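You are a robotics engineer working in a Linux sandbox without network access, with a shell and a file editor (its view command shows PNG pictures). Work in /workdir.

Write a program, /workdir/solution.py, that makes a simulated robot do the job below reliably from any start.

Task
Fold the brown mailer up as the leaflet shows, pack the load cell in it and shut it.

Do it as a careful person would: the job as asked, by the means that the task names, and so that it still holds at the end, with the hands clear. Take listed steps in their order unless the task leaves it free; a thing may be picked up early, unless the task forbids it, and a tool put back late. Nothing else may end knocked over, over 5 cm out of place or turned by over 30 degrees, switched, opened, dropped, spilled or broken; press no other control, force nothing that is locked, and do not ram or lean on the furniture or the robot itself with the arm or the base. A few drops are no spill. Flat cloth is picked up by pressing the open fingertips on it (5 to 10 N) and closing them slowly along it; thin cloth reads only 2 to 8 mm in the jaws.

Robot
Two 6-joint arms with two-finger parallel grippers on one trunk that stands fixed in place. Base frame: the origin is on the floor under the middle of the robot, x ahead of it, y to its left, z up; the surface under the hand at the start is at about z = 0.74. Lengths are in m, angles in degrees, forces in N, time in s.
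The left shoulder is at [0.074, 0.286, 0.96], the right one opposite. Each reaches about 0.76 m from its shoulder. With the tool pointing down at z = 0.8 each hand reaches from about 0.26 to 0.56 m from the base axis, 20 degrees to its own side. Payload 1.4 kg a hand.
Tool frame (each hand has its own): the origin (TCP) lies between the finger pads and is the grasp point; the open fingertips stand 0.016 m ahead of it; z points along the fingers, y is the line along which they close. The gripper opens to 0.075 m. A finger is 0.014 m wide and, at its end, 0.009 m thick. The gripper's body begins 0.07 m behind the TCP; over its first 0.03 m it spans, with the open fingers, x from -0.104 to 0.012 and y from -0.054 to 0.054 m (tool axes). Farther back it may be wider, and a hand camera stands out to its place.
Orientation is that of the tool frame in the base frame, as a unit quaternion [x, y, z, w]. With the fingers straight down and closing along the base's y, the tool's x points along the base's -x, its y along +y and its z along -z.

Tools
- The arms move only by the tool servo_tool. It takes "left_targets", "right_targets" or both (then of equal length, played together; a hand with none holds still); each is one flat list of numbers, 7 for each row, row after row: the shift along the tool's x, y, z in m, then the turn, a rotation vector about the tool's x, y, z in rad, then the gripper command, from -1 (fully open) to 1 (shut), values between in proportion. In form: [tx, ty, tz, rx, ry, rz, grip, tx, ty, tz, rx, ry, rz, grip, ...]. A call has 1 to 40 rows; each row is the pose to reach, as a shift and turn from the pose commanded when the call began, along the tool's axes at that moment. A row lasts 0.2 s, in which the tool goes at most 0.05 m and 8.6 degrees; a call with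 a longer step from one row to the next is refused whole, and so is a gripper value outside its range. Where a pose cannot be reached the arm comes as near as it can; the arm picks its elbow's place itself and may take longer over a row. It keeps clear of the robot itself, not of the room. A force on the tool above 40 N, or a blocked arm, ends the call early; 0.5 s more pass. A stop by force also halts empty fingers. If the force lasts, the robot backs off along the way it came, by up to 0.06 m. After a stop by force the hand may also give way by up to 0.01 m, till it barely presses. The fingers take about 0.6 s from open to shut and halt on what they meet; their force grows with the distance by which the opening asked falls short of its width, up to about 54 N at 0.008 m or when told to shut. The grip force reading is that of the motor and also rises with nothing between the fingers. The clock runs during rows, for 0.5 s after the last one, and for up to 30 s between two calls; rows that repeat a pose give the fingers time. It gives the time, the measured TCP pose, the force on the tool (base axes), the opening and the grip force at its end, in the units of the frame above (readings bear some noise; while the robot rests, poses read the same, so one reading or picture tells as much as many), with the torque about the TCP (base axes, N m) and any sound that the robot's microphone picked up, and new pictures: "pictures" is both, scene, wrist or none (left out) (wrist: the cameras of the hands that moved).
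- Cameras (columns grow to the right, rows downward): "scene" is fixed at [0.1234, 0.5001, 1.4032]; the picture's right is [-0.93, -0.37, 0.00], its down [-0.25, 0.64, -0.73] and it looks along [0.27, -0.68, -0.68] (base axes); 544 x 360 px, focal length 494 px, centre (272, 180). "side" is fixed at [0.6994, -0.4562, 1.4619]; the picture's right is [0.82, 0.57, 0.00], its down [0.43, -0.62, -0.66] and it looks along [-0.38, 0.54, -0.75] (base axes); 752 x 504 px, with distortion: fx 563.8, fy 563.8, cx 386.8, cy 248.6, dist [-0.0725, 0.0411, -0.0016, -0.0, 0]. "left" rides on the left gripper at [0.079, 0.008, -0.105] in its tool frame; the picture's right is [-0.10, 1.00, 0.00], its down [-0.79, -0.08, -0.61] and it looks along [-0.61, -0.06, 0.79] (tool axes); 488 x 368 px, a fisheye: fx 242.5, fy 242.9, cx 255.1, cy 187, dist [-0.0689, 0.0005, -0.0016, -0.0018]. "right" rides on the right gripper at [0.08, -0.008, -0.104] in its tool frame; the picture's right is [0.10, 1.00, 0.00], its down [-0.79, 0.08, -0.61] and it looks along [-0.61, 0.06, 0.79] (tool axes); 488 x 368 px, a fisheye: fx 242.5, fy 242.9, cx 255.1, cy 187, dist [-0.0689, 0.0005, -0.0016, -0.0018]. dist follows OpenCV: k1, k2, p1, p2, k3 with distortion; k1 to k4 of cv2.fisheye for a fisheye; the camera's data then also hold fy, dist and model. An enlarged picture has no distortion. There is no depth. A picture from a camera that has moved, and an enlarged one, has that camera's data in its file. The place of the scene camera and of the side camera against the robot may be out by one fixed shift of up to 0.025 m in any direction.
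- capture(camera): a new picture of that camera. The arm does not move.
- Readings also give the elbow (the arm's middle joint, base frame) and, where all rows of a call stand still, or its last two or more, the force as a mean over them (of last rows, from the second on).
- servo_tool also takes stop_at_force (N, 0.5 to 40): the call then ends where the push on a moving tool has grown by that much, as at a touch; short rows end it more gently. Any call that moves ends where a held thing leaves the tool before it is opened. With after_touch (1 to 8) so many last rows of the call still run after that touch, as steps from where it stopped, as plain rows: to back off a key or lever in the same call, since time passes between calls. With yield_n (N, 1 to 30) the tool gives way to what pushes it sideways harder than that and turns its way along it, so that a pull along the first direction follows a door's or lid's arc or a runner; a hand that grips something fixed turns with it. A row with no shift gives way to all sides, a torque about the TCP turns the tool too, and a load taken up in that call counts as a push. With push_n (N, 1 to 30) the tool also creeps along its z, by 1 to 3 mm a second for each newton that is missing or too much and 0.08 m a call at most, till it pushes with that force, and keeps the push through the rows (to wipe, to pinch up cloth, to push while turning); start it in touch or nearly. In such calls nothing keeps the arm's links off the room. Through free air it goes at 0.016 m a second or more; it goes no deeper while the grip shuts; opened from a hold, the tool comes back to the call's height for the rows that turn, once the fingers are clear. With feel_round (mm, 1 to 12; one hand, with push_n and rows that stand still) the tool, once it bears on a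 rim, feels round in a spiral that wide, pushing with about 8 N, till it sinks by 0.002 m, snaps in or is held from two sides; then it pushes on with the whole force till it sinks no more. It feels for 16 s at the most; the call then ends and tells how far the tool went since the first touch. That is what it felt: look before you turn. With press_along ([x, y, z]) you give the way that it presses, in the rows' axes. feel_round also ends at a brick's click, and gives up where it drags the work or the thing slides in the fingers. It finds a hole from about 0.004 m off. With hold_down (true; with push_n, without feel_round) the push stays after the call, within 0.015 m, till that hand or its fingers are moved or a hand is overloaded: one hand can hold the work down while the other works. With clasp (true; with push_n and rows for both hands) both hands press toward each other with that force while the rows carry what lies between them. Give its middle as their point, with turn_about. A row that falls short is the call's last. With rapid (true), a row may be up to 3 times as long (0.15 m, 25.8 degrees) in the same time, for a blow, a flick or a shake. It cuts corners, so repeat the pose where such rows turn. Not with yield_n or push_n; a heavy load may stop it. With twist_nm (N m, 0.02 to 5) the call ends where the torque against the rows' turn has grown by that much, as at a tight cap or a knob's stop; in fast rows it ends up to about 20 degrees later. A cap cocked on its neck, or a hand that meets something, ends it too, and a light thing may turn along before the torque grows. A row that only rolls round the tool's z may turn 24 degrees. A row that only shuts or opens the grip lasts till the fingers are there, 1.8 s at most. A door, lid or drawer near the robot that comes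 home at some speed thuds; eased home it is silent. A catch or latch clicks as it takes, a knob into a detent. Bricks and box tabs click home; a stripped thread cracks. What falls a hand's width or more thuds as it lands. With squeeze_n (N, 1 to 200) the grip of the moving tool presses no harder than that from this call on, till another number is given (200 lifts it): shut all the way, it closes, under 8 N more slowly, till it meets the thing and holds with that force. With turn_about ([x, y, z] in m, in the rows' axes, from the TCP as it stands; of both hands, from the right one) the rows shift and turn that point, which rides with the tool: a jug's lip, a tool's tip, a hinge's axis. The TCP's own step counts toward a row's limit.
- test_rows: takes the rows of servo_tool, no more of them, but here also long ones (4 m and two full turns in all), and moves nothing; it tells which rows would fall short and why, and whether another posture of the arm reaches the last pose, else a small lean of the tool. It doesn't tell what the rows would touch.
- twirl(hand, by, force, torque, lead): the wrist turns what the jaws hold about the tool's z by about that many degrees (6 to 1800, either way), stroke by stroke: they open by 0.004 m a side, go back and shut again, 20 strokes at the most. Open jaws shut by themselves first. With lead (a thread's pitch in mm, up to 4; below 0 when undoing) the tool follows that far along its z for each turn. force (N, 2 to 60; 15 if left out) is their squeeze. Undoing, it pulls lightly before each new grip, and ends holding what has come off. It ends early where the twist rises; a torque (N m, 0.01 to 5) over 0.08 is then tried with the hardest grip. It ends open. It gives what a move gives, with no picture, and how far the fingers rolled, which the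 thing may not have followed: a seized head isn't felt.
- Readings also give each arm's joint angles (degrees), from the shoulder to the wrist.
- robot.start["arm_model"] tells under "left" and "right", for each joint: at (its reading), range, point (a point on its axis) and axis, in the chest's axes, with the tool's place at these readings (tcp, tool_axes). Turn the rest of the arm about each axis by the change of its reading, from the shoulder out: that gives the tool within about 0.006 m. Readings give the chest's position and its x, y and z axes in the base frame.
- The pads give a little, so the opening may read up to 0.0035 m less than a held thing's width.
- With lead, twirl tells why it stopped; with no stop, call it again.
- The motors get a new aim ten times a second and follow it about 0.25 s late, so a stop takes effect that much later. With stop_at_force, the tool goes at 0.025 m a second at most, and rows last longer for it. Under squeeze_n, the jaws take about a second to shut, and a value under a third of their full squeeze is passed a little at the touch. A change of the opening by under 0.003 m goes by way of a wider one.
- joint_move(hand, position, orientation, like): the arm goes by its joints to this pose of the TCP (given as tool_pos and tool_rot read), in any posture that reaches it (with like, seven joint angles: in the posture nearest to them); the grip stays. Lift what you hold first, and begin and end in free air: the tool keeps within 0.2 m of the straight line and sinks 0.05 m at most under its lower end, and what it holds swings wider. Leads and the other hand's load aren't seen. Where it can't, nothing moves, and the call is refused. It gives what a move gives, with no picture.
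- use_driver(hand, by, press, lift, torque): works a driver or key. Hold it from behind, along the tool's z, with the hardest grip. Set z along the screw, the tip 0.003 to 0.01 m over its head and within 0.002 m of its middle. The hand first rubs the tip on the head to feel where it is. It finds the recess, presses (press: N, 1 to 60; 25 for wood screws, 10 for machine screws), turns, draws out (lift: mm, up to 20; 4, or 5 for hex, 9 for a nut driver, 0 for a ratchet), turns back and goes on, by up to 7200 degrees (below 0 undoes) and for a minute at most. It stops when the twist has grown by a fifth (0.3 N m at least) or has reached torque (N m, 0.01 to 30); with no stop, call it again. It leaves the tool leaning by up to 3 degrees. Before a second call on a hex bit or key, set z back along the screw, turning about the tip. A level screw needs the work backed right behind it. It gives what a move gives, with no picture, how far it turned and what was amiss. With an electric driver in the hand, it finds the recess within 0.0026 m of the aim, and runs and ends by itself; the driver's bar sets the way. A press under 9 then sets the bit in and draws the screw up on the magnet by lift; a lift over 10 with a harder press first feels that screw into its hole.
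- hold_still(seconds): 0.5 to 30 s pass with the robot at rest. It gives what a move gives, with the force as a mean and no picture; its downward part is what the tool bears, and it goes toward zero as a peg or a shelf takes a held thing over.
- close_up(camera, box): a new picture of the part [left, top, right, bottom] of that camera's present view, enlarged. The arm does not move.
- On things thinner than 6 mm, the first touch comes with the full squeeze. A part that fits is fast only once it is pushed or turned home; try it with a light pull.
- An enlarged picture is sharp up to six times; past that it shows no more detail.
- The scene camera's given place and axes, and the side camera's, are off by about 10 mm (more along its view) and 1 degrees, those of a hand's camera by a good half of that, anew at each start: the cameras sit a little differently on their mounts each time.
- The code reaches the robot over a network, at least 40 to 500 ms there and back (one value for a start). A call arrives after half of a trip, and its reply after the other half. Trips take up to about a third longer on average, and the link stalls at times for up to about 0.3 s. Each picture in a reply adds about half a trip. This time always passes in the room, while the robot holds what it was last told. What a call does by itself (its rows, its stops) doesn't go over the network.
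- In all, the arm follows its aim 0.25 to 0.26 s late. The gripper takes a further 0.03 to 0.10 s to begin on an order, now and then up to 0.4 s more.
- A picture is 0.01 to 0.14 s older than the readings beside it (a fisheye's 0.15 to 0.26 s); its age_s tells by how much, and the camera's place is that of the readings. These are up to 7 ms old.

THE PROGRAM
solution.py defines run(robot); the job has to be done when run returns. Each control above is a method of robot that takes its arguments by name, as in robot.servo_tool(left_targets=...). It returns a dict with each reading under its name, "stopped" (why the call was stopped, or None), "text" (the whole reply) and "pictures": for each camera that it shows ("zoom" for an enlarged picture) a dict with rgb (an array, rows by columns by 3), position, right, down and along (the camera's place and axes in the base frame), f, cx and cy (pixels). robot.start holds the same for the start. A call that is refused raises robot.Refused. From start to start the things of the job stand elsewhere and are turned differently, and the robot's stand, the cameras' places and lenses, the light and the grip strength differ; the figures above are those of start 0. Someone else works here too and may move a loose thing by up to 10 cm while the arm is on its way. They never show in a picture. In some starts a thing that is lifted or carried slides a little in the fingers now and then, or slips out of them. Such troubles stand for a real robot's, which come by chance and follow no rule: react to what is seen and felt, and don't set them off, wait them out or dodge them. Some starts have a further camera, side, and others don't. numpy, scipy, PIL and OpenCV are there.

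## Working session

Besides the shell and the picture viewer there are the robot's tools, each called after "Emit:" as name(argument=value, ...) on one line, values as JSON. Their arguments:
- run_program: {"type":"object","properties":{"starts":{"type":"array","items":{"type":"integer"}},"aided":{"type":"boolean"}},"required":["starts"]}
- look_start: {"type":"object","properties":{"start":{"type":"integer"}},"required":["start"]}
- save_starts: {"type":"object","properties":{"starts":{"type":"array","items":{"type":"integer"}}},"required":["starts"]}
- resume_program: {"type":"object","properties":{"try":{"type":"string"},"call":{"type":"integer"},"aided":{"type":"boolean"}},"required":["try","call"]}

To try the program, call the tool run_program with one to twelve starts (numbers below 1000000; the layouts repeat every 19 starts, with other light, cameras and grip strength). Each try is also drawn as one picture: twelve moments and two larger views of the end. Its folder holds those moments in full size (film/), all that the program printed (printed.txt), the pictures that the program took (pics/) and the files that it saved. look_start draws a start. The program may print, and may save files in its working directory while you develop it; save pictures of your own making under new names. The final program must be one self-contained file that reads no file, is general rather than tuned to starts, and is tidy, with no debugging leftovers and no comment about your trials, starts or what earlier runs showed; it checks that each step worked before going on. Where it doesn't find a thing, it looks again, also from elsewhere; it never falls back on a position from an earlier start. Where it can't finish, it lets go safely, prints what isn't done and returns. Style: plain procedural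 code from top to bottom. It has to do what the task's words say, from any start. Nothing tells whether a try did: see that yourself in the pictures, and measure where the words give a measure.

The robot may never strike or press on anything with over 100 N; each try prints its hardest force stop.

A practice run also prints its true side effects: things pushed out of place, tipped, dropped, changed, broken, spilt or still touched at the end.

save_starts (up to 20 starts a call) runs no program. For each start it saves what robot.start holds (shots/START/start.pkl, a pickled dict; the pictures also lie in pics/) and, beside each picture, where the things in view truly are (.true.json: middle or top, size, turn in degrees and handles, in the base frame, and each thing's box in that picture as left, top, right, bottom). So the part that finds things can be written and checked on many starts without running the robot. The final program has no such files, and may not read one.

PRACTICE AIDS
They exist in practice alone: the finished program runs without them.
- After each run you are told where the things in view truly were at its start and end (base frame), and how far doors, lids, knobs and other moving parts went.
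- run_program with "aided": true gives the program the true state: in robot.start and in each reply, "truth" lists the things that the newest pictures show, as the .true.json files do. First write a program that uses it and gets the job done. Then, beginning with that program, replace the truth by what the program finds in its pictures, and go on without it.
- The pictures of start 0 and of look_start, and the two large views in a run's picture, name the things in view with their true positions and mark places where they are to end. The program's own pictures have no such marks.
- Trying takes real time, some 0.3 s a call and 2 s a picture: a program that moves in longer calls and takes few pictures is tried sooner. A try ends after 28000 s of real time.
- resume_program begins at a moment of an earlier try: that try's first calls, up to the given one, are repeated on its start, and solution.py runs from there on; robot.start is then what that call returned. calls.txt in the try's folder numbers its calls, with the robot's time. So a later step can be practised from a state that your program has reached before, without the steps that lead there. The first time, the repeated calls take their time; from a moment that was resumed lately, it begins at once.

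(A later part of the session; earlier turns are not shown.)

Emit:
run_program(starts=[87,88,89,90,91,92,93,94,95,99,102,104])

```text
start 87: the program ran to its end; ended at 1314 s after 631 calls; force stops 0; side effects: none; picture: runs/093_start87/film.png
truly, at the start (base frame, m): brown mailer middle [0.316, 0.095, 0.741], turned 161.0 degrees; load cell middle [0.406, -0.132, 0.758], turned 93.0 degrees; brown mailer inside top [0.315, 0.091, 0.743], turned 161.0 degrees; brown mailer left lid wing middle [0.347, -0.059, 0.741], turned to 0.0 degrees (shut 90.0, open 0.0); brown mailer tuck flap middle [0.251, -0.093, 0.741], turned to -0.0 degrees (shut 90.0, open 0.0); brown mailer lid middle [0.272, -0.033, 0.741], turned to -0.0 degrees (shut 90.0, open 0.0); brown mailer left back ear middle [0.378, 0.003, 0.741], turned to 0.0 degrees (shut 90.0, open 0.0); brown mailer back wall middle [0.294, 0.03, 0.741], turned to -0.0 degrees (shut 90.0, open 0.0); brown mailer right lid wing middle [0.197, -0.008, 0.741], turned to 0.0 degrees (shut 90.0, open 0.0); brown mailer front wall middle [0.338, 0.159, 0.741], turned to 0.0 degrees (shut 90.0, open 0.0); brown mailer right front ear middle [0.254, 0.187, 0.741], turned to -0.0 degrees (shut 90.0, open 0.0); brown mailer right outer wall middle [0.223, 0.127, 0.741], turned to -0.0 degrees (shut 90.0, open 0.0); brown mailer right wall top middle [0.197, 0.136, 0.741], turned to -0.0 degrees (shut 90.0, open 0.0); brown mailer left outer wall middle [0.409, 0.063, 0.741], turned to -0.0 degrees (shut 90.0, open 0.0); brown mailer left wall top middle [0.435, 0.054, 0.741], turned to -0.0 degrees (shut 90.0, open 0.0); brown mailer right back ear middle [0.21, 0.06, 0.741], turned to 0.0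 degrees (shut 90.0, open 0.0)
truly, at the end (base frame, m): brown mailer middle [0.452, 0.069, 0.785], turned -102.0 degrees; load cell middle [0.475, 0.076, 0.772], turned 78.0 degrees; brown mailer inside top [0.454, 0.069, 0.782], turned -102.0 degrees; red cable nut middle [0.385, -0.427, 0.897], turned -90.0 degrees; cable bushing middle [0.385, -0.427, 0.881], turned -90.0 degrees; blue head plate middle [0.385, -0.427, 0.869], turned -90.0 degrees; rubber middle [0.385, -0.427, 0.855], turned -90.0 degrees; neck disc middle [0.385, -0.427, 0.842], turned -90.0 degrees; rubber middle [0.385, -0.427, 0.83], turned -90.0 degrees; neck disc middle [0.385, -0.427, 0.817], turned -90.0 degrees; rubber middle [0.385, -0.427, 0.805], turned -90.0 degrees; neck disc middle [0.385, -0.427, 0.792], turned -90.0 degrees; rubber middle [0.385, -0.427, 0.78], turned -90.0 degrees; cracked rubber middle [0.415, -0.287, 0.748], turned -90.0 degrees; scrap tray middle [0.425, -0.572, 0.752], turned -90.0 degrees; brown mailer left front ear middle [0.491, 0.133, 0.816], turned to 89.5 degrees (shut 90.0, open 0.0)
truly, parts that move: brown mailer left lid wing turns from 90 (shut) to 0 (open) degrees: 0 at the start, -0.2 to 172 on the way, 98.8 at the end; brown mailer tuck flap turns from 90 (shut) to 0 (open) degrees: -0 at the start, -62.6 to 28.2 on the way, -22.7 at the end; brown mailer lid turns from 90 (shut) to 0 (open) degrees: -0 at the start, -2.5 to 97.9 on the way, 54.1 at the end; brown mailer left back ear turns from 90 (shut) to 0 (open) degrees: 0 at the start, -2 to 152.7 on the way, 89.3 at the end; brown mailer back wall turns from 90 (shut) to 0 (open) degrees: -0 at the start, -0 to 136 on the way, 88.8 at the end; brown mailer right lid wing turns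 from 90 (shut) to 0 (open) degrees: 0 at the start, -0.4 to 172 on the way, 103.7 at the end; brown mailer front wall turns from 90 (shut) to 0 (open) degrees: 0 at the start, 0 to 119.7 on the way, 78.4 at the end; brown mailer right front ear turns from 90 (shut) to 0 (open) degrees: -0 at the start, -0 to 137.9 on the way, 89.4 at the end

start 88: the program ran to its end; ended at 1070 s after 450 calls; force stops 0; side effects: none; picture: runs/093_start88/film.png
truly, at the start (base frame, m): brown mailer middle [0.39, 0.06, 0.741], turned -1.0 degrees; load cell middle [0.379, -0.176, 0.758], turned -19.0 degrees; brown mailer inside top [0.39, 0.064, 0.743], turned -1.0 degrees; brown mailer left front ear middle [0.301, -0.006, 0.741], turned to -0.0 degrees (shut 90.0, open 0.0); brown mailer front wall middle [0.389, -0.008, 0.741], turned to 0.0 degrees (shut 90.0, open 0.0); brown mailer left outer wall middle [0.292, 0.061, 0.741], turned to -0.0 degrees (shut 90.0, open 0.0); brown mailer left wall top middle [0.265, 0.062, 0.741], turned to -0.0 degrees (shut 90.0, open 0.0); brown mailer left inner wall middle [0.238, 0.062, 0.741], turned to -0.0 degrees (shut 90.0, open 0.0); brown mailer right front ear middle [0.478, -0.008, 0.741], turned to -0.0 degrees (shut 90.0, open 0.0); brown mailer left back ear middle [0.303, 0.128, 0.741], turned to 0.0 degrees (shut 90.0, open 0.0); brown mailer right outer wall middle [0.488, 0.058, 0.741], turned to -0.0 degrees (shut 90.0, open 0.0); cracked rubber middle [0.515, -0.287, 0.748], turned -90.0 degrees; brown mailer back wall middle [0.391, 0.128, 0.741], turned to -0.0 degrees (shut 90.0, open 0.0); brown mailer right wall top middle [0.516, 0.058, 0.741], turned to -0.0 degrees (shut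 90.0, open 0.0); red cable nut middle [0.485, -0.427, 0.897], turned -90.0 degrees; brown mailer tuck flap middle [0.394, 0.258, 0.741], turned to -0.0 degrees (shut 90.0, open 0.0)
truly, at the end (base frame, m): brown mailer middle [0.419, 0.061, 0.741], turned -103.0 degrees; load cell middle [0.415, 0.069, 0.761], turned 32.0 degrees; brown mailer inside top [0.423, 0.06, 0.743], turned -103.0 degrees; red cable nut middle [0.485, -0.427, 0.897], turned -90.0 degrees; cable bushing middle [0.485, -0.427, 0.881], turned -90.0 degrees; blue head plate middle [0.485, -0.427, 0.869], turned -90.0 degrees; rubber middle [0.485, -0.427, 0.855], turned -90.0 degrees; neck disc middle [0.485, -0.427, 0.842], turned -90.0 degrees; rubber middle [0.485, -0.427, 0.83], turned -90.0 degrees; neck disc middle [0.485, -0.427, 0.817], turned -90.0 degrees; rubber middle [0.485, -0.427, 0.805], turned -90.0 degrees; neck disc middle [0.485, -0.427, 0.792], turned -90.0 degrees; rubber middle [0.485, -0.427, 0.78], turned -90.0 degrees; brown mailer left wall top middle [0.435, 0.13, 0.791], turned to 79.5 degrees (shut 90.0, open 0.0); brown mailer left front ear middle [0.408, 0.136, 0.766], turned to 89.3 degrees (shut 90.0, open 0.0); cracked rubber middle [0.515, -0.287, 0.748], turned -90.0 degrees
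truly, parts that move: brown mailer left front ear turns from 90 (shut) to 0 (open) degrees: -0 at the start, -0 to 136.8 on the way, 89.3 at the end; brown mailer front wall turns from 90 (shut) to 0 (open) degrees: 0 at the start, 0 to 97.6 on the way, 84.9 at the end; brown mailer left outer wall turns from 90 (shut) to 0 (open) degrees: -0 at the start, -0 to 90.5 on the way, 89.5 at the end; brown mailer left wall top turns from 90 (shut) to 0 (open) degrees: -0 at the start, -0.1 to 95.1 on the way, 79.5 at the end; brown mailer left inner wall turns from 90 (shut) to 0 (open) degrees: -0 at the start, -0.1 to 109.4 on the way, 99.6 at the end; brown mailer right front ear turns from 90 (shut) to 0 (open) degrees: -0 at the start, -0 to 142.8 on the way, 89.3 at the end; brown mailer left back ear turns from 90 (shut) to 0 (open) degrees: 0 at the start, -2.1 to 158.5 on the way, 89.3 at the end; brown mailer right outer wall turns from 90 (shut) to 0 (open) degrees: -0 at the start, -0 to 90.6 on the way, 89.5 at the end

start 89: the program ran to its end; ended at 1130 s after 458 calls; force stops 0; side effects: none; picture: runs/093_start89/film.png
truly, at the start (base frame, m): brown mailer middle [0.402, 0.144, 0.741], turned 158.0 degrees; load cell middle [0.577, -0.107, 0.758], turned 45.0 degrees; brown mailer inside top [0.401, 0.141, 0.743], turned 158.0 degrees; brown mailer right outer wall middle [0.311, 0.181, 0.741], turned to -0.0 degrees (shut 90.0, open 0.0); brown mailer right front ear middle [0.345, 0.24, 0.741], turned to -0.0 degrees (shut 90.0, open 0.0); brown mailer right wall top middle [0.285, 0.192, 0.741], turned to -0.0 degrees (shut 90.0, open 0.0); brown mailer front wall middle [0.428, 0.207, 0.741], turned to 0.0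 degrees (shut 90.0, open 0.0); brown mailer right inner wall middle [0.26, 0.202, 0.741], turned to -0.0 degrees (shut 90.0, open 0.0); brown mailer right back ear middle [0.295, 0.116, 0.741], turned to 0.0 degrees (shut 90.0, open 0.0); red cable nut middle [0.485, -0.327, 0.897], turned -90.0 degrees; brown mailer back wall middle [0.376, 0.081, 0.741], turned to -0.0 degrees (shut 90.0, open 0.0); cable bushing middle [0.485, -0.327, 0.881], turned -90.0 degrees; blue head plate middle [0.485, -0.327, 0.869], turned -90.0 degrees; rubber middle [0.485, -0.327, 0.855], turned -90.0 degrees; brown mailer right lid wing middle [0.278, 0.048, 0.741], turned to 0.0 degrees (shut 90.0, open 0.0); neck disc middle [0.485, -0.327, 0.842], turned -90.0 degrees
truly, at the end (base frame, m): brown mailer middle [0.434, 0.166, 0.741], turned -92.0 degrees; load cell middle [0.434, 0.172, 0.761], turned 58.0 degrees; brown mailer inside top [0.438, 0.166, 0.743], turned -92.0 degrees; red cable nut middle [0.485, -0.327, 0.897], turned -90.0 degrees; cable bushing middle [0.485, -0.327, 0.881], turned -90.0 degrees; blue head plate middle [0.485, -0.327, 0.869], turned -90.0 degrees; rubber middle [0.485, -0.327, 0.855], turned -90.0 degrees; neck disc middle [0.485, -0.327, 0.842], turned -90.0 degrees; rubber middle [0.485, -0.327, 0.83], turned -90.0 degrees; neck disc middle [0.485, -0.327, 0.817], turned -90.0 degrees; brown mailer left wall top middle [0.437, 0.236, 0.791], turned to 79.8 degrees (shut 90.0, open 0.0); rubber middle [0.485, -0.327, 0.805], turned -90.0 degrees; brown mailer left front ear middle [0.411, 0.237, 0.765], turned to 89.3 degrees (shut 90.0, open 0.0); neck disc middle [0.485, -0.327, 0.792], turned -90.0 degrees; brown mailer left outer wall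 middle [0.437, 0.24, 0.766], turned to 89.5 degrees (shut 90.0, open 0.0); brown mailer left inner wall middle [0.436, 0.233, 0.768], turned to 99.2 degrees (shut 90.0, open 0.0)
truly, parts that move: brown mailer right outer wall turns from 90 (shut) to 0 (open) degrees: -0 at the start, -0 to 90.5 on the way, 89.5 at the end; brown mailer right front ear turns from 90 (shut) to 0 (open) degrees: -0 at the start, -0 to 137.8 on the way, 89.3 at the end; brown mailer right wall top turns from 90 (shut) to 0 (open) degrees: -0 at the start, -0 to 97.3 on the way, 80.5 at the end; brown mailer front wall turns from 90 (shut) to 0 (open) degrees: 0 at the start, 0 to 112.7 on the way, 88.9 at the end; brown mailer right inner wall turns from 90 (shut) to 0 (open) degrees: -0 at the start, -0 to 111.1 on the way, 98.5 at the end; brown mailer right back ear turns from 90 (shut) to 0 (open) degrees: 0 at the start, -3.3 to 157.6 on the way, 89.3 at the end; brown mailer back wall turns from 90 (shut) to 0 (open) degrees: -0 at the start, -0 to 137 on the way, 91.5 at the end; brown mailer right lid wing turns from 90 (shut) to 0 (open) degrees: 0 at the start, 0 to 172 on the way, 103.4 at the end

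start 90: the program ran to its end; ended at 1386 s after 567 calls; force stops 0; side effects: none; picture: runs/093_start90/film.png
truly, at the start (base frame, m): brown mailer middle [0.245, 0.207, 0.741], turned -67.0 degrees; load cell middle [0.437, -0.001, 0.758], turned -148.0 degrees; brown mailer inside top [0.249, 0.209, 0.743], turned -67.0 degrees; red cable nut middle [0.385, -0.277, 0.897], turned -90.0 degrees; cable bushing middle [0.385, -0.277, 0.881], turned -90.0 degrees; blue head plate middle [0.385, -0.277, 0.869], turned -90.0 degrees; rubber middle [0.385, -0.277, 0.855], turned -90.0 degrees; neck disc middle [0.385, -0.277, 0.842], turned -90.0 degrees; rubber middle [0.385, -0.277, 0.83], turned -90.0 degrees; neck disc middle [0.385, -0.277, 0.817], turned -90.0 degrees; rubber middle [0.385, -0.277, 0.805], turned -90.0 degrees; neck disc middle [0.385, -0.277, 0.792], turned -90.0 degrees; rubber middle [0.385, -0.277, 0.78], turned -90.0 degrees; scrap tray middle [0.425, -0.422, 0.752], turned -90.0 degrees; brown mailer left back ear middle [0.271, 0.315, 0.741], turned to 0.0 degrees (shut 90.0, open 0.0); brown mailer left lid wing middle [0.338, 0.334, 0.741], turned to 0.0 degrees (shut 90.0, open 0.0)
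truly, at the end (base frame, m): brown mailer middle [0.42, 0.206, 0.741], turned -95.0 degrees; load cell middle [0.418, 0.211, 0.761], turned -171.0 degrees; brown mailer inside top [0.424, 0.206, 0.743], turned -95.0 degrees; red cable nut middle [0.385, -0.277, 0.897], turned -90.0 degrees; cable bushing middle [0.385, -0.277, 0.881], turned -90.0 degrees; blue head plate middle [0.385, -0.277, 0.869], turned -90.0 degrees; rubber middle [0.385, -0.277, 0.855], turned -90.0 degrees; neck disc middle [0.385, -0.277, 0.842], turned -90.0 degrees; rubber middle [0.385, -0.277, 0.83], turned -90.0 degrees; neck disc middle [0.385, -0.277, 0.817], turned -90.0 degrees; neck disc middle [0.385, -0.277, 0.792], turned -90.0 degrees; brown mailer left wall top middle [0.426, 0.276, 0.791], turned to 79.5 degrees (shut 90.0, open 0.0); brown mailer left lid wing middle [0.426, 0.266, 0.771], turned to 98.2 degrees (shut 90.0, open 0.0); brown mailer left outer wall middle [0.426, 0.279, 0.766], turned to 89.5 degrees (shut 90.0, open 0.0); brown mailer left inner wall middle [0.426, 0.272, 0.768], turned to 99.5 degrees (shut 90.0, open 0.0); brown mailer front wall middle [0.376, 0.21, 0.766], turned to 88.9 degrees (shut 90.0, open 0.0)
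truly, parts that move: brown mailer left back ear turns from 90 (shut) to 0 (open) degrees: 0 at the start, -1.5 to 157.3 on the way, 89.3 at the end; brown mailer left lid wing turns from 90 (shut) to 0 (open) degrees: 0 at the start, -0.1 to 172 on the way, 98.2 at the end; brown mailer left wall top turns from 90 (shut) to 0 (open) degrees: -0 at the start, -0 to 96.7 on the way, 79.5 at the end; brown mailer back wall turns from 90 (shut) to 0 (open) degrees: -0 at the start, -0 to 135.5 on the way, 91.6 at the end; brown mailer left outer wall turns from 90 (shut) to 0 (open) degrees: -0 at the start, -0 to 90.6 on the way, 89.5 at the end; brown mailer lid turns from 90 (shut) to 0 (open) degrees: -0 at the start, -4.9 to 91.7 on the way, 91.6 at the end; brown mailer left inner wall turns from 90 (shut) to 0 (open) degrees: -0 at the start, -0 to 108.2 on the way, 99.5 at the end; brown mailer left front ear turns from 90 (shut) to 0 (open) degrees: -0 at the start, -0 to 137.9 on the way, 89.3 at the end

start 91: the program ran to its end; ended at 920 s after 455 calls; force stops 2, the hardest at 40 N; side effects: none; picture: runs/093_start91/film.png
truly, at the start (base frame, m): brown mailer middle [0.331, 0.099, 0.741], turned -65.0 degrees; load cell middle [0.564, 0.011, 0.758], turned -112.0 degrees; brown mailer inside top [0.335, 0.101, 0.743], turned -65.0 degrees; brown mailer left back ear middle [0.355, 0.208, 0.741], turned to 0.0 degrees (shut 90.0, open 0.0); brown mailer left wall top middle [0.278, 0.214, 0.741], turned to -0.0 degrees (shut 90.0, open 0.0); brown mailer left outer wall middle [0.29, 0.188, 0.741], turned to -0.0 degrees (shut 90.0, open 0.0); brown mailer left inner wall middle [0.267, 0.238, 0.741], turned to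 -0.0 degrees (shut 90.0, open 0.0); brown mailer left lid wing middle [0.421, 0.228, 0.741], turned to 0.0 degrees (shut 90.0, open 0.0); brown mailer left front ear middle [0.233, 0.152, 0.741], turned to -0.0 degrees (shut 90.0, open 0.0); brown mailer back wall middle [0.393, 0.128, 0.741], turned to -0.0 degrees (shut 90.0, open 0.0); brown mailer lid middle [0.454, 0.156, 0.741], turned to -0.0 degrees (shut 90.0, open 0.0); brown mailer right front ear middle [0.307, -0.009, 0.741], turned to -0.0 degrees (shut 90.0, open 0.0); brown mailer front wall middle [0.269, 0.071, 0.741], turned to 0.0 degrees (shut 90.0, open 0.0); brown mailer right outer wall middle [0.372, 0.01, 0.741], turned to -0.0 degrees (shut 90.0, open 0.0); brown mailer right wall top middle [0.384, -0.015, 0.741], turned to -0.0 degrees (shut 90.0, open 0.0); brown mailer tuck flap middle [0.511, 0.182, 0.741], turned to -0.0 degrees (shut 90.0, open 0.0)
truly, at the end (base frame, m): brown mailer middle [0.462, 0.164, 0.741], turned -95.0 degrees; load cell middle [0.472, 0.168, 0.761], turned -108.0 degrees; brown mailer inside top [0.466, 0.163, 0.743], turned -95.0 degrees; red cable nut middle [0.435, -0.327, 0.897], turned -90.0 degrees; cable bushing middle [0.435, -0.327, 0.881], turned -90.0 degrees; blue head plate middle [0.435, -0.327, 0.869], turned -90.0 degrees; rubber middle [0.435, -0.327, 0.855], turned -90.0 degrees; neck disc middle [0.435, -0.327, 0.842], turned -90.0 degrees; rubber middle [0.435, -0.327, 0.83], turned -90.0 degrees; neck disc middle [0.435, -0.327, 0.817], turned -90.0 degrees; rubber middle [0.435, -0.327, 0.805], turned -90.0 degrees; neck disc middle [0.435, -0.327, 0.792], turned -90.0 degrees; rubber middle [0.435, -0.327, 0.78], turned -90.0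 degrees; brown mailer left wall top middle [0.468, 0.234, 0.791], turned to 79.4 degrees (shut 90.0, open 0.0); brown mailer left front ear middle [0.442, 0.236, 0.765], turned to 89.3 degrees (shut 90.0, open 0.0); brown mailer left outer wall middle [0.468, 0.237, 0.766], turned to 89.5 degrees (shut 90.0, open 0.0)
truly, parts that move: brown mailer left back ear turns from 90 (shut) to 0 (open) degrees: 0 at the start, -3 to 157.5 on the way, 89.3 at the end; brown mailer left wall top turns from 90 (shut) to 0 (open) degrees: -0 at the start, -0.1 to 95.9 on the way, 79.4 at the end; brown mailer left outer wall turns from 90 (shut) to 0 (open) degrees: -0 at the start, -0 to 90.6 on the way, 89.5 at the end; brown mailer left inner wall turns from 90 (shut) to 0 (open) degrees: -0 at the start, -0.1 to 108 on the way, 99.6 at the end; brown mailer left lid wing turns from 90 (shut) to 0 (open) degrees: 0 at the start, -0.1 to 172 on the way, 97.2 at the end; brown mailer left front ear turns from 90 (shut) to 0 (open) degrees: -0 at the start, -0 to 137.1 on the way, 89.3 at the end; brown mailer back wall turns from 90 (shut) to 0 (open) degrees: -0 at the start, -0 to 136.8 on the way, 91.5 at the end; brown mailer lid turns from 90 (shut) to 0 (open) degrees: -0 at the start, -3 to 91.7 on the way, 91.7 at the end

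start 92: the program ran to its end; ended at 997 s after 418 calls; force stops 0; side effects: none; picture: runs/093_start92/film.png
truly, at the start (base frame, m): brown mailer middle [0.356, 0.103, 0.741], turned -56.0 degrees; load cell middle [0.463, -0.094, 0.758], turned 109.0 degrees; brown mailer inside top [0.359, 0.105, 0.743], turned -56.0 degrees; red cable nut middle [0.435, -0.377, 0.897], turned -90.0 degrees; cable bushing middle [0.435, -0.377, 0.881], turned -90.0 degrees; blue head plate middle [0.435, -0.377, 0.869], turned -90.0 degrees; rubber middle [0.435, -0.377, 0.855], turned -90.0 degrees; neck disc middle [0.435, -0.377, 0.842], turned -90.0 degrees; rubber middle [0.435, -0.377, 0.83], turned -90.0 degrees; neck disc middle [0.435, -0.377, 0.817], turned -90.0 degrees; rubber middle [0.435, -0.377, 0.805], turned -90.0 degrees; neck disc middle [0.435, -0.377, 0.792], turned -90.0 degrees; rubber middle [0.435, -0.377, 0.78], turned -90.0 degrees; brown mailer left wall top middle [0.286, 0.208, 0.741], turned to -0.0 degrees (shut 90.0, open 0.0); brown mailer left inner wall middle [0.271, 0.23, 0.741], turned to -0.0 degrees (shut 90.0, open 0.0); brown mailer left back ear middle [0.362, 0.214, 0.741], turned to 0.0 degrees (shut 90.0, open 0.0)
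truly, at the end (base frame, m): brown mailer middle [0.437, 0.111, 0.741], turned -95.0 degrees; load cell middle [0.435, 0.112, 0.761], turned 105.0 degrees; brown mailer inside top [0.441, 0.111, 0.743], turned -95.0 degrees; red cable nut middle [0.435, -0.377, 0.897], turned -90.0 degrees; cable bushing middle [0.435, -0.377, 0.881], turned -90.0 degrees; blue head plate middle [0.435, -0.377, 0.869], turned -90.0 degrees; rubber middle [0.435, -0.377, 0.855], turned -90.0 degrees; neck disc middle [0.435, -0.377, 0.842], turned -90.0 degrees; rubber middle [0.435, -0.377, 0.83], turned -90.0 degrees; neck disc middle [0.435, -0.377, 0.817], turned -90.0 degrees; rubber middle [0.435, -0.377, 0.805], turned -90.0 degrees; neck disc middle [0.435, -0.377, 0.792], turned -90.0 degrees; rubber middle [0.435, -0.377, 0.78], turned -90.0 degrees; brown mailer left wall top middle [0.443, 0.181, 0.791], turned to 79.4 degrees (shut 90.0, open 0.0); brown mailer left front ear middle [0.417, 0.183, 0.765], turned to 89.3 degrees (shut 90.0, open 0.0); brown mailer left outer wall middle [0.443, 0.184, 0.766], turned to 89.5 degrees (shut 90.0, open 0.0)
truly, parts that move: brown mailer left wall top turns from 90 (shut) to 0 (open) degrees: -0 at the start, -0 to 95.6 on the way, 79.4 at the end; brown mailer left inner wall turns from 90 (shut) to 0 (open) degrees: -0 at the start, -0 to 111.2 on the way, 99.6 at the end; brown mailer left back ear turns from 90 (shut) to 0 (open) degrees: 0 at the start, -3.1 to 156.8 on the way, 89.3 at the end; brown mailer left outer wall turns from 90 (shut) to 0 (open) degrees: -0 at the start, -0 to 90.5 on the way, 89.5 at the end; brown mailer back wall turns from 90 (shut) to 0 (open) degrees: -0 at the start, -0.1 to 136.9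 on the way, 91.6 at the end; brown mailer lid turns from 90 (shut) to 0 (open) degrees: -0 at the start, -2.5 to 91.6 on the way, 91.6 at the end; brown mailer left lid wing turns from 90 (shut) to 0 (open) degrees: 0 at the start, 0 to 172 on the way, 99.5 at the end; brown mailer front wall turns from 90 (shut) to 0 (open) degrees: 0 at the start, 0 to 106.3 on the way, 88.9 at the end

start 93: the program ran to its end; ended at 1407 s after 717 calls; force stops 0; side effects: none; picture: runs/093_start93/film.png
truly, at the start (base frame, m): brown mailer middle [0.492, 0.187, 0.741], turned 132.0 degrees; load cell middle [0.59, -0.086, 0.758], turned -166.0 degrees; brown mailer inside top [0.489, 0.184, 0.743], turned 132.0 degrees; brown mailer right back ear middle [0.383, 0.209, 0.741], turned to 0.0 degrees (shut 90.0, open 0.0); brown mailer right lid wing middle [0.338, 0.156, 0.741], turned to 0.0 degrees (shut 90.0, open 0.0); brown mailer right wall top middle [0.408, 0.281, 0.741], turned to -0.0 degrees (shut 90.0, open 0.0); brown mailer right inner wall middle [0.39, 0.301, 0.741], turned to -0.0 degrees (shut 90.0, open 0.0); brown mailer right outer wall middle [0.426, 0.26, 0.741], turned to -0.0 degrees (shut 90.0, open 0.0); brown mailer back wall middle [0.44, 0.141, 0.741], turned to -0.0 degrees (shut 90.0, open 0.0); brown mailer lid middle [0.39, 0.097, 0.741], turned to -0.0 degrees (shut 90.0, open 0.0); red cable nut middle [0.485, -0.277, 0.897], turned -90.0 degrees; cable bushing middle [0.485, -0.277, 0.881], turned -90.0 degrees; blue head plate middle [0.485, -0.277, 0.869], turned -90.0 degrees; brown mailer tuck flap middle [0.343, 0.055, 0.741], turned to -0.0 degrees (shut 90.0, open 0.0); brown mailer right front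 ear middle [0.483, 0.297, 0.741], turned to -0.0 degrees (shut 90.0, open 0.0); rubber middle [0.485, -0.277, 0.855], turned -90.0 degrees
truly, at the end (base frame, m): brown mailer middle [0.475, 0.167, 0.741], turned -149.0 degrees; load cell middle [0.476, 0.171, 0.761], turned -172.0 degrees; brown mailer inside top [0.477, 0.164, 0.743], turned -149.0 degrees; red cable nut middle [0.485, -0.277, 0.897], turned -90.0 degrees; cable bushing middle [0.485, -0.277, 0.881], turned -90.0 degrees; blue head plate middle [0.485, -0.277, 0.869], turned -90.0 degrees; rubber middle [0.485, -0.277, 0.855], turned -90.0 degrees; neck disc middle [0.485, -0.277, 0.842], turned -90.0 degrees; rubber middle [0.485, -0.277, 0.83], turned -90.0 degrees; neck disc middle [0.485, -0.277, 0.817], turned -90.0 degrees; brown mailer tuck flap middle [0.475, 0.166, 0.875], turned to 67.5 degrees (shut 90.0, open 0.0); rubber middle [0.485, -0.277, 0.805], turned -90.0 degrees; neck disc middle [0.485, -0.277, 0.792], turned -90.0 degrees; rubber middle [0.485, -0.277, 0.78], turned -90.0 degrees; brown mailer front wall middle [0.451, 0.206, 0.765], turned to 85.5 degrees (shut 90.0, open 0.0); brown mailer right lid wing middle [0.433, 0.124, 0.827], turned to 103.6 degrees (shut 90.0, open 0.0)
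truly, parts that move: brown mailer right back ear turns from 90 (shut) to 0 (open) degrees: 0 at the start, -1.2 to 156.9 on the way, 89.3 at the end; brown mailer right lid wing turns from 90 (shut) to 0 (open) degrees: 0 at the start, -0.1 to 172 on the way, 103.6 at the end; brown mailer right wall top turns from 90 (shut) to 0 (open) degrees: -0 at the start, -0 to 98.2 on the way, 80.7 at the end; brown mailer right inner wall turns from 90 (shut) to 0 (open) degrees: -0 at the start, -0 to 110.3 on the way, 98.3 at the end; brown mailer right outer wall turns from 90 (shut) to 0 (open) degrees: -0 at the start, -0 to 90.5 on the way, 89.5 at the end; brown mailer back wall turns from 90 (shut) to 0 (open) degrees: -0 at the start, -0 to 135.3 on the way, 91.6 at the end; brown mailer lid turns from 90 (shut) to 0 (open) degrees: -0 at the start, -3.2 to 30 on the way, 13 at the end; brown mailer tuck flap turns from 90 (shut) to 0 (open) degrees: -0 at the start, -18 to 120.4 on the way, 67.5 at the end

start 94: the program ran to its end; ended at 1084 s after 493 calls; force stops 0; side effects: none; picture: runs/093_start94/film.png
truly, at the start (base frame, m): brown mailer middle [0.419, 0.125, 0.741], turned -120.0 degrees; load cell middle [0.665, -0.033, 0.758], turned 155.0 degrees; brown mailer inside top [0.423, 0.123, 0.743], turned -120.0 degrees; brown mailer front wall middle [0.361, 0.16, 0.741], turned to 0.0 degrees (shut 90.0, open 0.0); brown mailer right front ear middle [0.317, 0.083, 0.741], turned to -0.0 degrees (shut 90.0, open 0.0); red cable nut middle [0.535, -0.327, 0.897], turned -90.0 degrees; brown mailer left front ear middle [0.406, 0.236, 0.741], turned to -0.0 degrees (shut 90.0, open 0.0); brown mailer right outer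 wall middle [0.37, 0.041, 0.741], turned to -0.0 degrees (shut 90.0, open 0.0); cable bushing middle [0.535, -0.327, 0.881], turned -90.0 degrees; blue head plate middle [0.535, -0.327, 0.869], turned -90.0 degrees; brown mailer right wall top middle [0.356, 0.017, 0.741], turned to -0.0 degrees (shut 90.0, open 0.0); rubber middle [0.535, -0.327, 0.855], turned -90.0 degrees; neck disc middle [0.535, -0.327, 0.842], turned -90.0 degrees; brown mailer right inner wall middle [0.342, -0.007, 0.741], turned to -0.0 degrees (shut 90.0, open 0.0); rubber middle [0.535, -0.327, 0.83], turned -90.0 degrees; brown mailer left outer wall middle [0.469, 0.21, 0.741], turned to -0.0 degrees (shut 90.0, open 0.0)
truly, at the end (base frame, m): brown mailer middle [0.416, 0.153, 0.741], turned -90.0 degrees; load cell middle [0.418, 0.153, 0.761], turned 133.0 degrees; brown mailer inside top [0.42, 0.153, 0.743], turned -90.0 degrees; red cable nut middle [0.535, -0.327, 0.897], turned -90.0 degrees; cable bushing middle [0.535, -0.327, 0.881], turned -90.0 degrees; blue head plate middle [0.535, -0.327, 0.869], turned -90.0 degrees; rubber middle [0.535, -0.327, 0.855], turned -90.0 degrees; neck disc middle [0.535, -0.327, 0.842], turned -90.0 degrees; brown mailer left wall top middle [0.415, 0.223, 0.791], turned to 79.3 degrees (shut 90.0, open 0.0); rubber middle [0.535, -0.327, 0.83], turned -90.0 degrees; brown mailer left front ear middle [0.388, 0.223, 0.766], turned to 89.3 degrees (shut 90.0, open 0.0); neck disc middle [0.535, -0.327, 0.817], turned -90.0 degrees; brown mailer left outer wall middle [0.415, 0.226, 0.766], turned to 89.5 degrees (shut 90.0, open 0.0); brown mailer left inner wall middle [0.415, 0.219, 0.768], turned to 99.7 degrees (shut 90.0, open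 0.0); brown mailer left lid wing middle [0.416, 0.213, 0.771], turned to 95.9 degrees (shut 90.0, open 0.0); rubber middle [0.535, -0.327, 0.805], turned -90.0 degrees
truly, parts that move: brown mailer front wall turns from 90 (shut) to 0 (open) degrees: 0 at the start, 0 to 92.2 on the way, 85.1 at the end; brown mailer right front ear turns from 90 (shut) to 0 (open) degrees: -0 at the start, -0 to 137.6 on the way, 89.3 at the end; brown mailer left front ear turns from 90 (shut) to 0 (open) degrees: -0 at the start, -0 to 137.1 on the way, 89.3 at the end; brown mailer right outer wall turns from 90 (shut) to 0 (open) degrees: -0 at the start, -0 to 90.5 on the way, 89.5 at the end; brown mailer right wall top turns from 90 (shut) to 0 (open) degrees: -0 at the start, -0 to 97.6 on the way, 82.4 at the end; brown mailer right inner wall turns from 90 (shut) to 0 (open) degrees: -0 at the start, -0 to 108.6 on the way, 96.7 at the end; brown mailer left outer wall turns from 90 (shut) to 0 (open) degrees: -0 at the start, -0 to 90.5 on the way, 89.5 at the end; brown mailer left wall top turns from 90 (shut) to 0 (open) degrees: -0 at the start, -0 to 95.8 on the way, 79.3 at the end

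start 95: the program ran to its end; ended at 1446 s after 727 calls; force stops 0; side effects: none; picture: runs/093_start95/film.png
truly, at the start (base frame, m): brown mailer middle [0.294, -0.034, 0.741], turned -102.0 degrees; load cell middle [0.368, -0.214, 0.758], turned 69.0 degrees; brown mailer inside top [0.298, -0.035, 0.743], turned -102.0 degrees; red cable nut middle [0.385, -0.477, 0.897], turned -90.0 degrees; brown mailer left front ear middle [0.247, 0.067, 0.741], turned to -0.0 degrees (shut 90.0, open 0.0); cable bushing middle [0.385, -0.477, 0.881], turned -90.0 degrees; brown mailer left outer wall middle [0.315, 0.062, 0.741], turned to -0.0 degrees (shut 90.0, open 0.0); brown mailer left wall top middle [0.321, 0.089, 0.741], turned to -0.0 degrees (shut 90.0, open 0.0); brown mailer front wall middle [0.227, -0.019, 0.741], turned to 0.0 degrees (shut 90.0, open 0.0); blue head plate middle [0.385, -0.477, 0.869], turned -90.0 degrees; brown mailer left inner wall middle [0.326, 0.116, 0.741], turned to -0.0 degrees (shut 90.0, open 0.0); rubber middle [0.385, -0.477, 0.855], turned -90.0 degrees; brown mailer left back ear middle [0.378, 0.038, 0.741], turned to 0.0 degrees (shut 90.0, open 0.0); neck disc middle [0.385, -0.477, 0.842], turned -90.0 degrees; brown mailer back wall middle [0.361, -0.048, 0.741], turned to -0.0 degrees (shut 90.0, open 0.0); rubber middle [0.385, -0.477, 0.83], turned -90.0 degrees
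truly, at the end (base frame, m): brown mailer middle [0.421, -0.048, 0.741], turned -150.0 degrees; load cell middle [0.411, -0.031, 0.761], turned 70.0 degrees; brown mailer inside top [0.423, -0.052, 0.743], turned -150.0 degrees; red cable nut middle [0.385, -0.477, 0.897], turned -90.0 degrees; cable bushing middle [0.385, -0.477, 0.881], turned -90.0 degrees; blue head plate middle [0.385, -0.477, 0.869], turned -90.0 degrees; rubber middle [0.385, -0.477, 0.855], turned -90.0 degrees; neck disc middle [0.385, -0.477, 0.842], turned -90.0 degrees; rubber middle [0.385, -0.477, 0.83], turned -90.0 degrees; neck disc middle [0.385, -0.477, 0.817], turned -90.0 degrees; rubber middle [0.385, -0.477, 0.805], turned -90.0 degrees; neck disc middle [0.385, -0.477, 0.792], turned -90.0 degrees; cracked rubber middle [0.415, -0.337, 0.748], turned -90.0 degrees; brown mailer right lid wing middle [0.378, -0.091, 0.827], turned to 103.6 degrees (shut 90.0, open 0.0); brown mailer right wall top middle [0.36, -0.084, 0.791], turned to 79.8 degrees (shut 90.0, open 0.0); brown mailer right back ear middle [0.372, -0.105, 0.764], turned to 89.3 degrees (shut 90.0, open 0.0)
truly, parts that move: brown mailer left front ear turns from 90 (shut) to 0 (open) degrees: -0 at the start, -0 to 151.5 on the way, 89.6 at the end; brown mailer left outer wall turns from 90 (shut) to 0 (open) degrees: -0 at the start, -0 to 90.5 on the way, 89.5 at the end; brown mailer left wall top turns from 90 (shut) to 0 (open) degrees: -0 at the start, -0 to 97 on the way, 80.1 at the end; brown mailer front wall turns from 90 (shut) to 0 (open) degrees: 0 at the start, 0 to 111 on the way, 78 at the end; brown mailer left inner wall turns from 90 (shut) to 0 (open) degrees: -0 at the start, -0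 to 108 on the way, 99 at the end; brown mailer left back ear turns from 90 (shut) to 0 (open) degrees: 0 at the start, -0.7 to 157.7 on the way, 89.3 at the end; brown mailer back wall turns from 90 (shut) to 0 (open) degrees: -0 at the start, -0 to 134.8 on the way, 91.4 at the end; brown mailer right inner wall turns from 90 (shut) to 0 (open) degrees: -0 at the start, -0 to 105.8 on the way, 99.2 at the end

start 99: the program ran to its end; ended at 867 s after 435 calls; force stops 1, the hardest at 40 N; side effects: none; picture: runs/093_start99/film.png
truly, at the start (base frame, m): brown mailer middle [0.444, 0.128, 0.741], turned 168.0 degrees; load cell middle [0.586, 0.002, 0.758], turned -176.0 degrees; brown mailer inside top [0.443, 0.124, 0.743], turned 168.0 degrees; brown mailer tuck flap middle [0.402, -0.066, 0.741], turned to -0.0 degrees (shut 90.0, open 0.0); brown mailer right lid wing middle [0.337, 0.012, 0.741], turned to 0.0 degrees (shut 90.0, open 0.0); brown mailer right front ear middle [0.371, 0.212, 0.741], turned to -0.0 degrees (shut 90.0, open 0.0); brown mailer lid middle [0.415, -0.005, 0.741], turned to -0.0 degrees (shut 90.0, open 0.0); brown mailer front wall middle [0.458, 0.194, 0.741], turned to 0.0 degrees (shut 90.0, open 0.0); brown mailer right wall top middle [0.321, 0.154, 0.741], turned to -0.0 degrees (shut 90.0, open 0.0); brown mailer right outer wall middle [0.348, 0.149, 0.741], turned to -0.0 degrees (shut 90.0, open 0.0); brown mailer right inner wall middle [0.294, 0.16, 0.741], turned to -0.0 degrees (shut 90.0, open 0.0); brown mailer right back ear middle [0.343, 0.081, 0.741], turned to 0.0 degrees (shut 90.0, open 0.0); brown mailer back wall middle [0.429, 0.061, 0.741], turned to -0.0 degrees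 (shut 90.0, open 0.0); brown mailer left lid wing middle [0.492, -0.022, 0.741], turned to 0.0 degrees (shut 90.0, open 0.0); brown mailer left front ear middle [0.544, 0.174, 0.741], turned to -0.0 degrees (shut 90.0, open 0.0); brown mailer left back ear middle [0.516, 0.044, 0.741], turned to 0.0 degrees (shut 90.0, open 0.0)
truly, at the end (base frame, m): brown mailer middle [0.425, 0.125, 0.741], turned -103.0 degrees; load cell middle [0.431, 0.126, 0.761], turned 170.0 degrees; brown mailer inside top [0.429, 0.124, 0.743], turned -103.0 degrees; red cable nut middle [0.485, -0.377, 0.897], turned -90.0 degrees; cable bushing middle [0.485, -0.377, 0.881], turned -90.0 degrees; blue head plate middle [0.485, -0.377, 0.869], turned -90.0 degrees; rubber middle [0.485, -0.377, 0.855], turned -90.0 degrees; neck disc middle [0.485, -0.377, 0.842], turned -90.0 degrees; rubber middle [0.485, -0.377, 0.83], turned -90.0 degrees; neck disc middle [0.485, -0.377, 0.817], turned -90.0 degrees; rubber middle [0.485, -0.377, 0.805], turned -90.0 degrees; brown mailer left wall top middle [0.441, 0.194, 0.791], turned to 79.3 degrees (shut 90.0, open 0.0); neck disc middle [0.485, -0.377, 0.792], turned -90.0 degrees; rubber middle [0.485, -0.377, 0.78], turned -90.0 degrees; brown mailer left outer wall middle [0.442, 0.197, 0.766], turned to 89.5 degrees (shut 90.0, open 0.0); brown mailer left inner wall middle [0.441, 0.19, 0.768], turned to 99.7 degrees (shut 90.0, open 0.0)
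truly, parts that move: brown mailer tuck flap turns from 90 (shut) to 0 (open) degrees: -0 at the start, -0.1 to 118.4 on the way, 87.8 at the end; brown mailer right lid wing turns from 90 (shut) to 0 (open) degrees: 0 at the start, 0 to 172 on the way, 103.3 at the end; brown mailer right front ear turns from 90 (shut) to 0 (open) degrees: -0 at the start, -0 to 137.8 on the way, 89.3 at the end; brown mailer lid turns from 90 (shut) to 0 (open) degrees: -0 at the start, -1.4 to 91.7 on the way, 91.7 at the end; brown mailer front wall turns from 90 (shut) to 0 (open) degrees: 0 at the start, 0 to 109.6 on the way, 88.9 at the end; brown mailer right wall top turns from 90 (shut) to 0 (open) degrees: -0 at the start, -0.1 to 98.5 on the way, 80.1 at the end; brown mailer right outer wall turns from 90 (shut) to 0 (open) degrees: -0 at the start, -0 to 90.5 on the way, 89.5 at the end; brown mailer right inner wall turns from 90 (shut) to 0 (open) degrees: -0 at the start, -0.1 to 109.3 on the way, 98.9 at the end

start 102: the program ran to its end; ended at 933 s after 442 calls; force stops 0; side effects: none; picture: runs/093_start102/film.png
truly, at the start (base frame, m): brown mailer middle [0.331, 0.088, 0.741], turned -96.0 degrees; load cell middle [0.33, -0.127, 0.758], turned 154.0 degrees; brown mailer inside top [0.335, 0.087, 0.743], turned -96.0 degrees; red cable nut middle [0.385, -0.327, 0.897], turned -90.0 degrees; cable bushing middle [0.385, -0.327, 0.881], turned -90.0 degrees; blue head plate middle [0.385, -0.327, 0.869], turned -90.0 degrees; rubber middle [0.385, -0.327, 0.855], turned -90.0 degrees; neck disc middle [0.385, -0.327, 0.842], turned -90.0 degrees; rubber middle [0.385, -0.327, 0.83], turned -90.0 degrees; neck disc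 middle [0.385, -0.327, 0.817], turned -90.0 degrees; rubber middle [0.385, -0.327, 0.805], turned -90.0 degrees; neck disc middle [0.385, -0.327, 0.792], turned -90.0 degrees; rubber middle [0.385, -0.327, 0.78], turned -90.0 degrees; brown mailer left front ear middle [0.274, 0.183, 0.741], turned to -0.0 degrees (shut 90.0, open 0.0); brown mailer left outer wall middle [0.341, 0.185, 0.741], turned to -0.0 degrees (shut 90.0, open 0.0); brown mailer left wall top middle [0.344, 0.213, 0.741], turned to -0.0 degrees (shut 90.0, open 0.0)
truly, at the end (base frame, m): brown mailer middle [0.427, 0.172, 0.741], turned -94.0 degrees; load cell middle [0.432, 0.172, 0.761], turned -131.0 degrees; brown mailer inside top [0.431, 0.172, 0.743], turned -94.0 degrees; red cable nut middle [0.385, -0.327, 0.897], turned -90.0 degrees; cable bushing middle [0.385, -0.327, 0.881], turned -90.0 degrees; blue head plate middle [0.385, -0.327, 0.869], turned -90.0 degrees; rubber middle [0.385, -0.327, 0.855], turned -90.0 degrees; neck disc middle [0.385, -0.327, 0.842], turned -90.0 degrees; rubber middle [0.385, -0.327, 0.83], turned -90.0 degrees; neck disc middle [0.385, -0.327, 0.817], turned -90.0 degrees; rubber middle [0.385, -0.327, 0.805], turned -90.0 degrees; neck disc middle [0.385, -0.327, 0.792], turned -90.0 degrees; rubber middle [0.385, -0.327, 0.78], turned -90.0 degrees; brown mailer left wall top middle [0.432, 0.242, 0.791], turned to 79.1 degrees (shut 90.0, open 0.0); brown mailer left front ear middle [0.406, 0.244, 0.765], turned to 89.3 degrees (shut 90.0, open 0.0); brown mailer left outer wall middle [0.432, 0.245, 0.766], turned to 89.5 degrees (shut 90.0, open 0.0)
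truly, parts that move: brown mailer left front ear turns from 90 (shut) to 0 (open) degrees: -0 at the start, -0 to 136.8 on the way, 89.3 at the end; brown mailer left outer wall turns from 90 (shut) to 0 (open) degrees: -0 at the start, -0 to 90.5 on the way, 89.5 at the end; brown mailer left wall top turns from 90 (shut) to 0 (open) degrees: -0 at the start, -0 to 95.3 on the way, 79.1 at the end; brown mailer left inner wall turns from 90 (shut) to 0 (open) degrees: -0 at the start, -0 to 110.8 on the way, 99.9 at the end; brown mailer back wall turns from 90 (shut) to 0 (open) degrees: -0 at the start, -0 to 136.4 on the way, 91.5 at the end; brown mailer left back ear turns from 90 (shut) to 0 (open) degrees: 0 at the start, -2.5 to 154.3 on the way, 89.3 at the end; brown mailer lid turns from 90 (shut) to 0 (open) degrees: -0 at the start, -2.5 to 91.7 on the way, 91.7 at the end; brown mailer left lid wing turns from 90 (shut) to 0 (open) degrees: 0 at the start, -0.5 to 172 on the way, 97.8 at the end

start 104: the program ran to its end; ended at 1459 s after 712 calls; force stops 0; side effects: none; picture: runs/093_start104/film.png
truly, at the start (base frame, m): brown mailer middle [0.247, 0.026, 0.741], turned -53.0 degrees; load cell middle [0.415, -0.17, 0.758], turned 161.0 degrees; brown mailer inside top [0.25, 0.028, 0.743], turned -53.0 degrees; brown mailer back wall middle [0.302, 0.067, 0.741], turned to -0.0 degrees (shut 90.0, open 0.0); brown mailer lid middle [0.356, 0.107, 0.741], turned to -0.0 degrees (shut 90.0, open 0.0); brown mailer right back ear middle [0.353, -0.005, 0.741], turned to 0.0 degrees (shut 90.0, open 0.0); brown mailer right lid wing middle [0.403, 0.044, 0.741], turned to 0.0 degrees (shut 90.0, open 0.0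); brown mailer left back ear middle [0.248, 0.137, 0.741], turned to 0.0 degrees (shut 90.0, open 0.0); brown mailer left lid wing middle [0.309, 0.171, 0.741], turned to 0.0 degrees (shut 90.0, open 0.0); brown mailer tuck flap middle [0.406, 0.145, 0.741], turned to -0.0 degrees (shut 90.0, open 0.0); brown mailer right outer wall middle [0.306, -0.053, 0.741], turned to -0.0 degrees (shut 90.0, open 0.0); brown mailer left outer wall middle [0.188, 0.105, 0.741], turned to -0.0 degrees (shut 90.0, open 0.0); brown mailer right inner wall middle [0.338, -0.097, 0.741], turned to -0.0 degrees (shut 90.0, open 0.0); brown mailer right wall top middle [0.322, -0.075, 0.741], turned to -0.0 degrees (shut 90.0, open 0.0); brown mailer front wall middle [0.192, -0.015, 0.741], turned to 0.0 degrees (shut 90.0, open 0.0); brown mailer left wall top middle [0.172, 0.127, 0.741], turned to -0.0 degrees (shut 90.0, open 0.0)
truly, at the end (base frame, m): brown mailer middle [0.47, 0.024, 0.741], turned -144.0 degrees; load cell middle [0.475, 0.034, 0.761], turned 87.0 degrees; brown mailer inside top [0.473, 0.021, 0.743], turned -144.0 degrees; red cable nut middle [0.385, -0.477, 0.897], turned -90.0 degrees; cable bushing middle [0.385, -0.477, 0.881], turned -90.0 degrees; blue head plate middle [0.385, -0.477, 0.869], turned -90.0 degrees; rubber middle [0.385, -0.477, 0.855], turned -90.0 degrees; neck disc middle [0.385, -0.477, 0.842], turned -90.0 degrees; rubber middle [0.385, -0.477, 0.83], turned -90.0 degrees; neck disc middle [0.385, -0.477, 0.817], turned -90.0 degrees; rubber middle [0.385, -0.477, 0.805], turned -90.0 degrees; neck disc middle [0.385, -0.477, 0.792], turned -90.0 degrees; rubber middle [0.385, -0.477, 0.78], turned -90.0 degrees; cracked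 rubber middle [0.415, -0.337, 0.748], turned -90.0 degrees; brown mailer tuck flap middle [0.445, 0.06, 0.832], turned to 62.4 degrees (shut 90.0, open 0.0); scrap tray middle [0.425, -0.622, 0.752], turned -90.0 degrees
truly, parts that move: brown mailer back wall turns from 90 (shut) to 0 (open) degrees: -0 at the start, -0 to 138.2 on the way, 91.6 at the end; brown mailer lid turns from 90 (shut) to 0 (open) degrees: -0 at the start, -6.5 to 87 on the way, 51.4 at the end; brown mailer right back ear turns from 90 (shut) to 0 (open) degrees: 0 at the start, -5 to 159.5 on the way, 89.2 at the end; brown mailer right lid wing turns from 90 (shut) to 0 (open) degrees: 0 at the start, -0.4 to 172 on the way, 103.2 at the end; brown mailer left back ear turns from 90 (shut) to 0 (open) degrees: 0 at the start, -5 to 153.5 on the way, 89.3 at the end; brown mailer left lid wing turns from 90 (shut) to 0 (open) degrees: 0 at the start, -0.3 to 172 on the way, 99.2 at the end; brown mailer tuck flap turns from 90 (shut) to 0 (open) degrees: -0 at the start, -1.1 to 125 on the way, 62.4 at the end; brown mailer right outer wall turns from 90 (shut) to 0 (open) degrees: -0 at the start, -0 to 90.4 on the way, 89.5 at the end
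```

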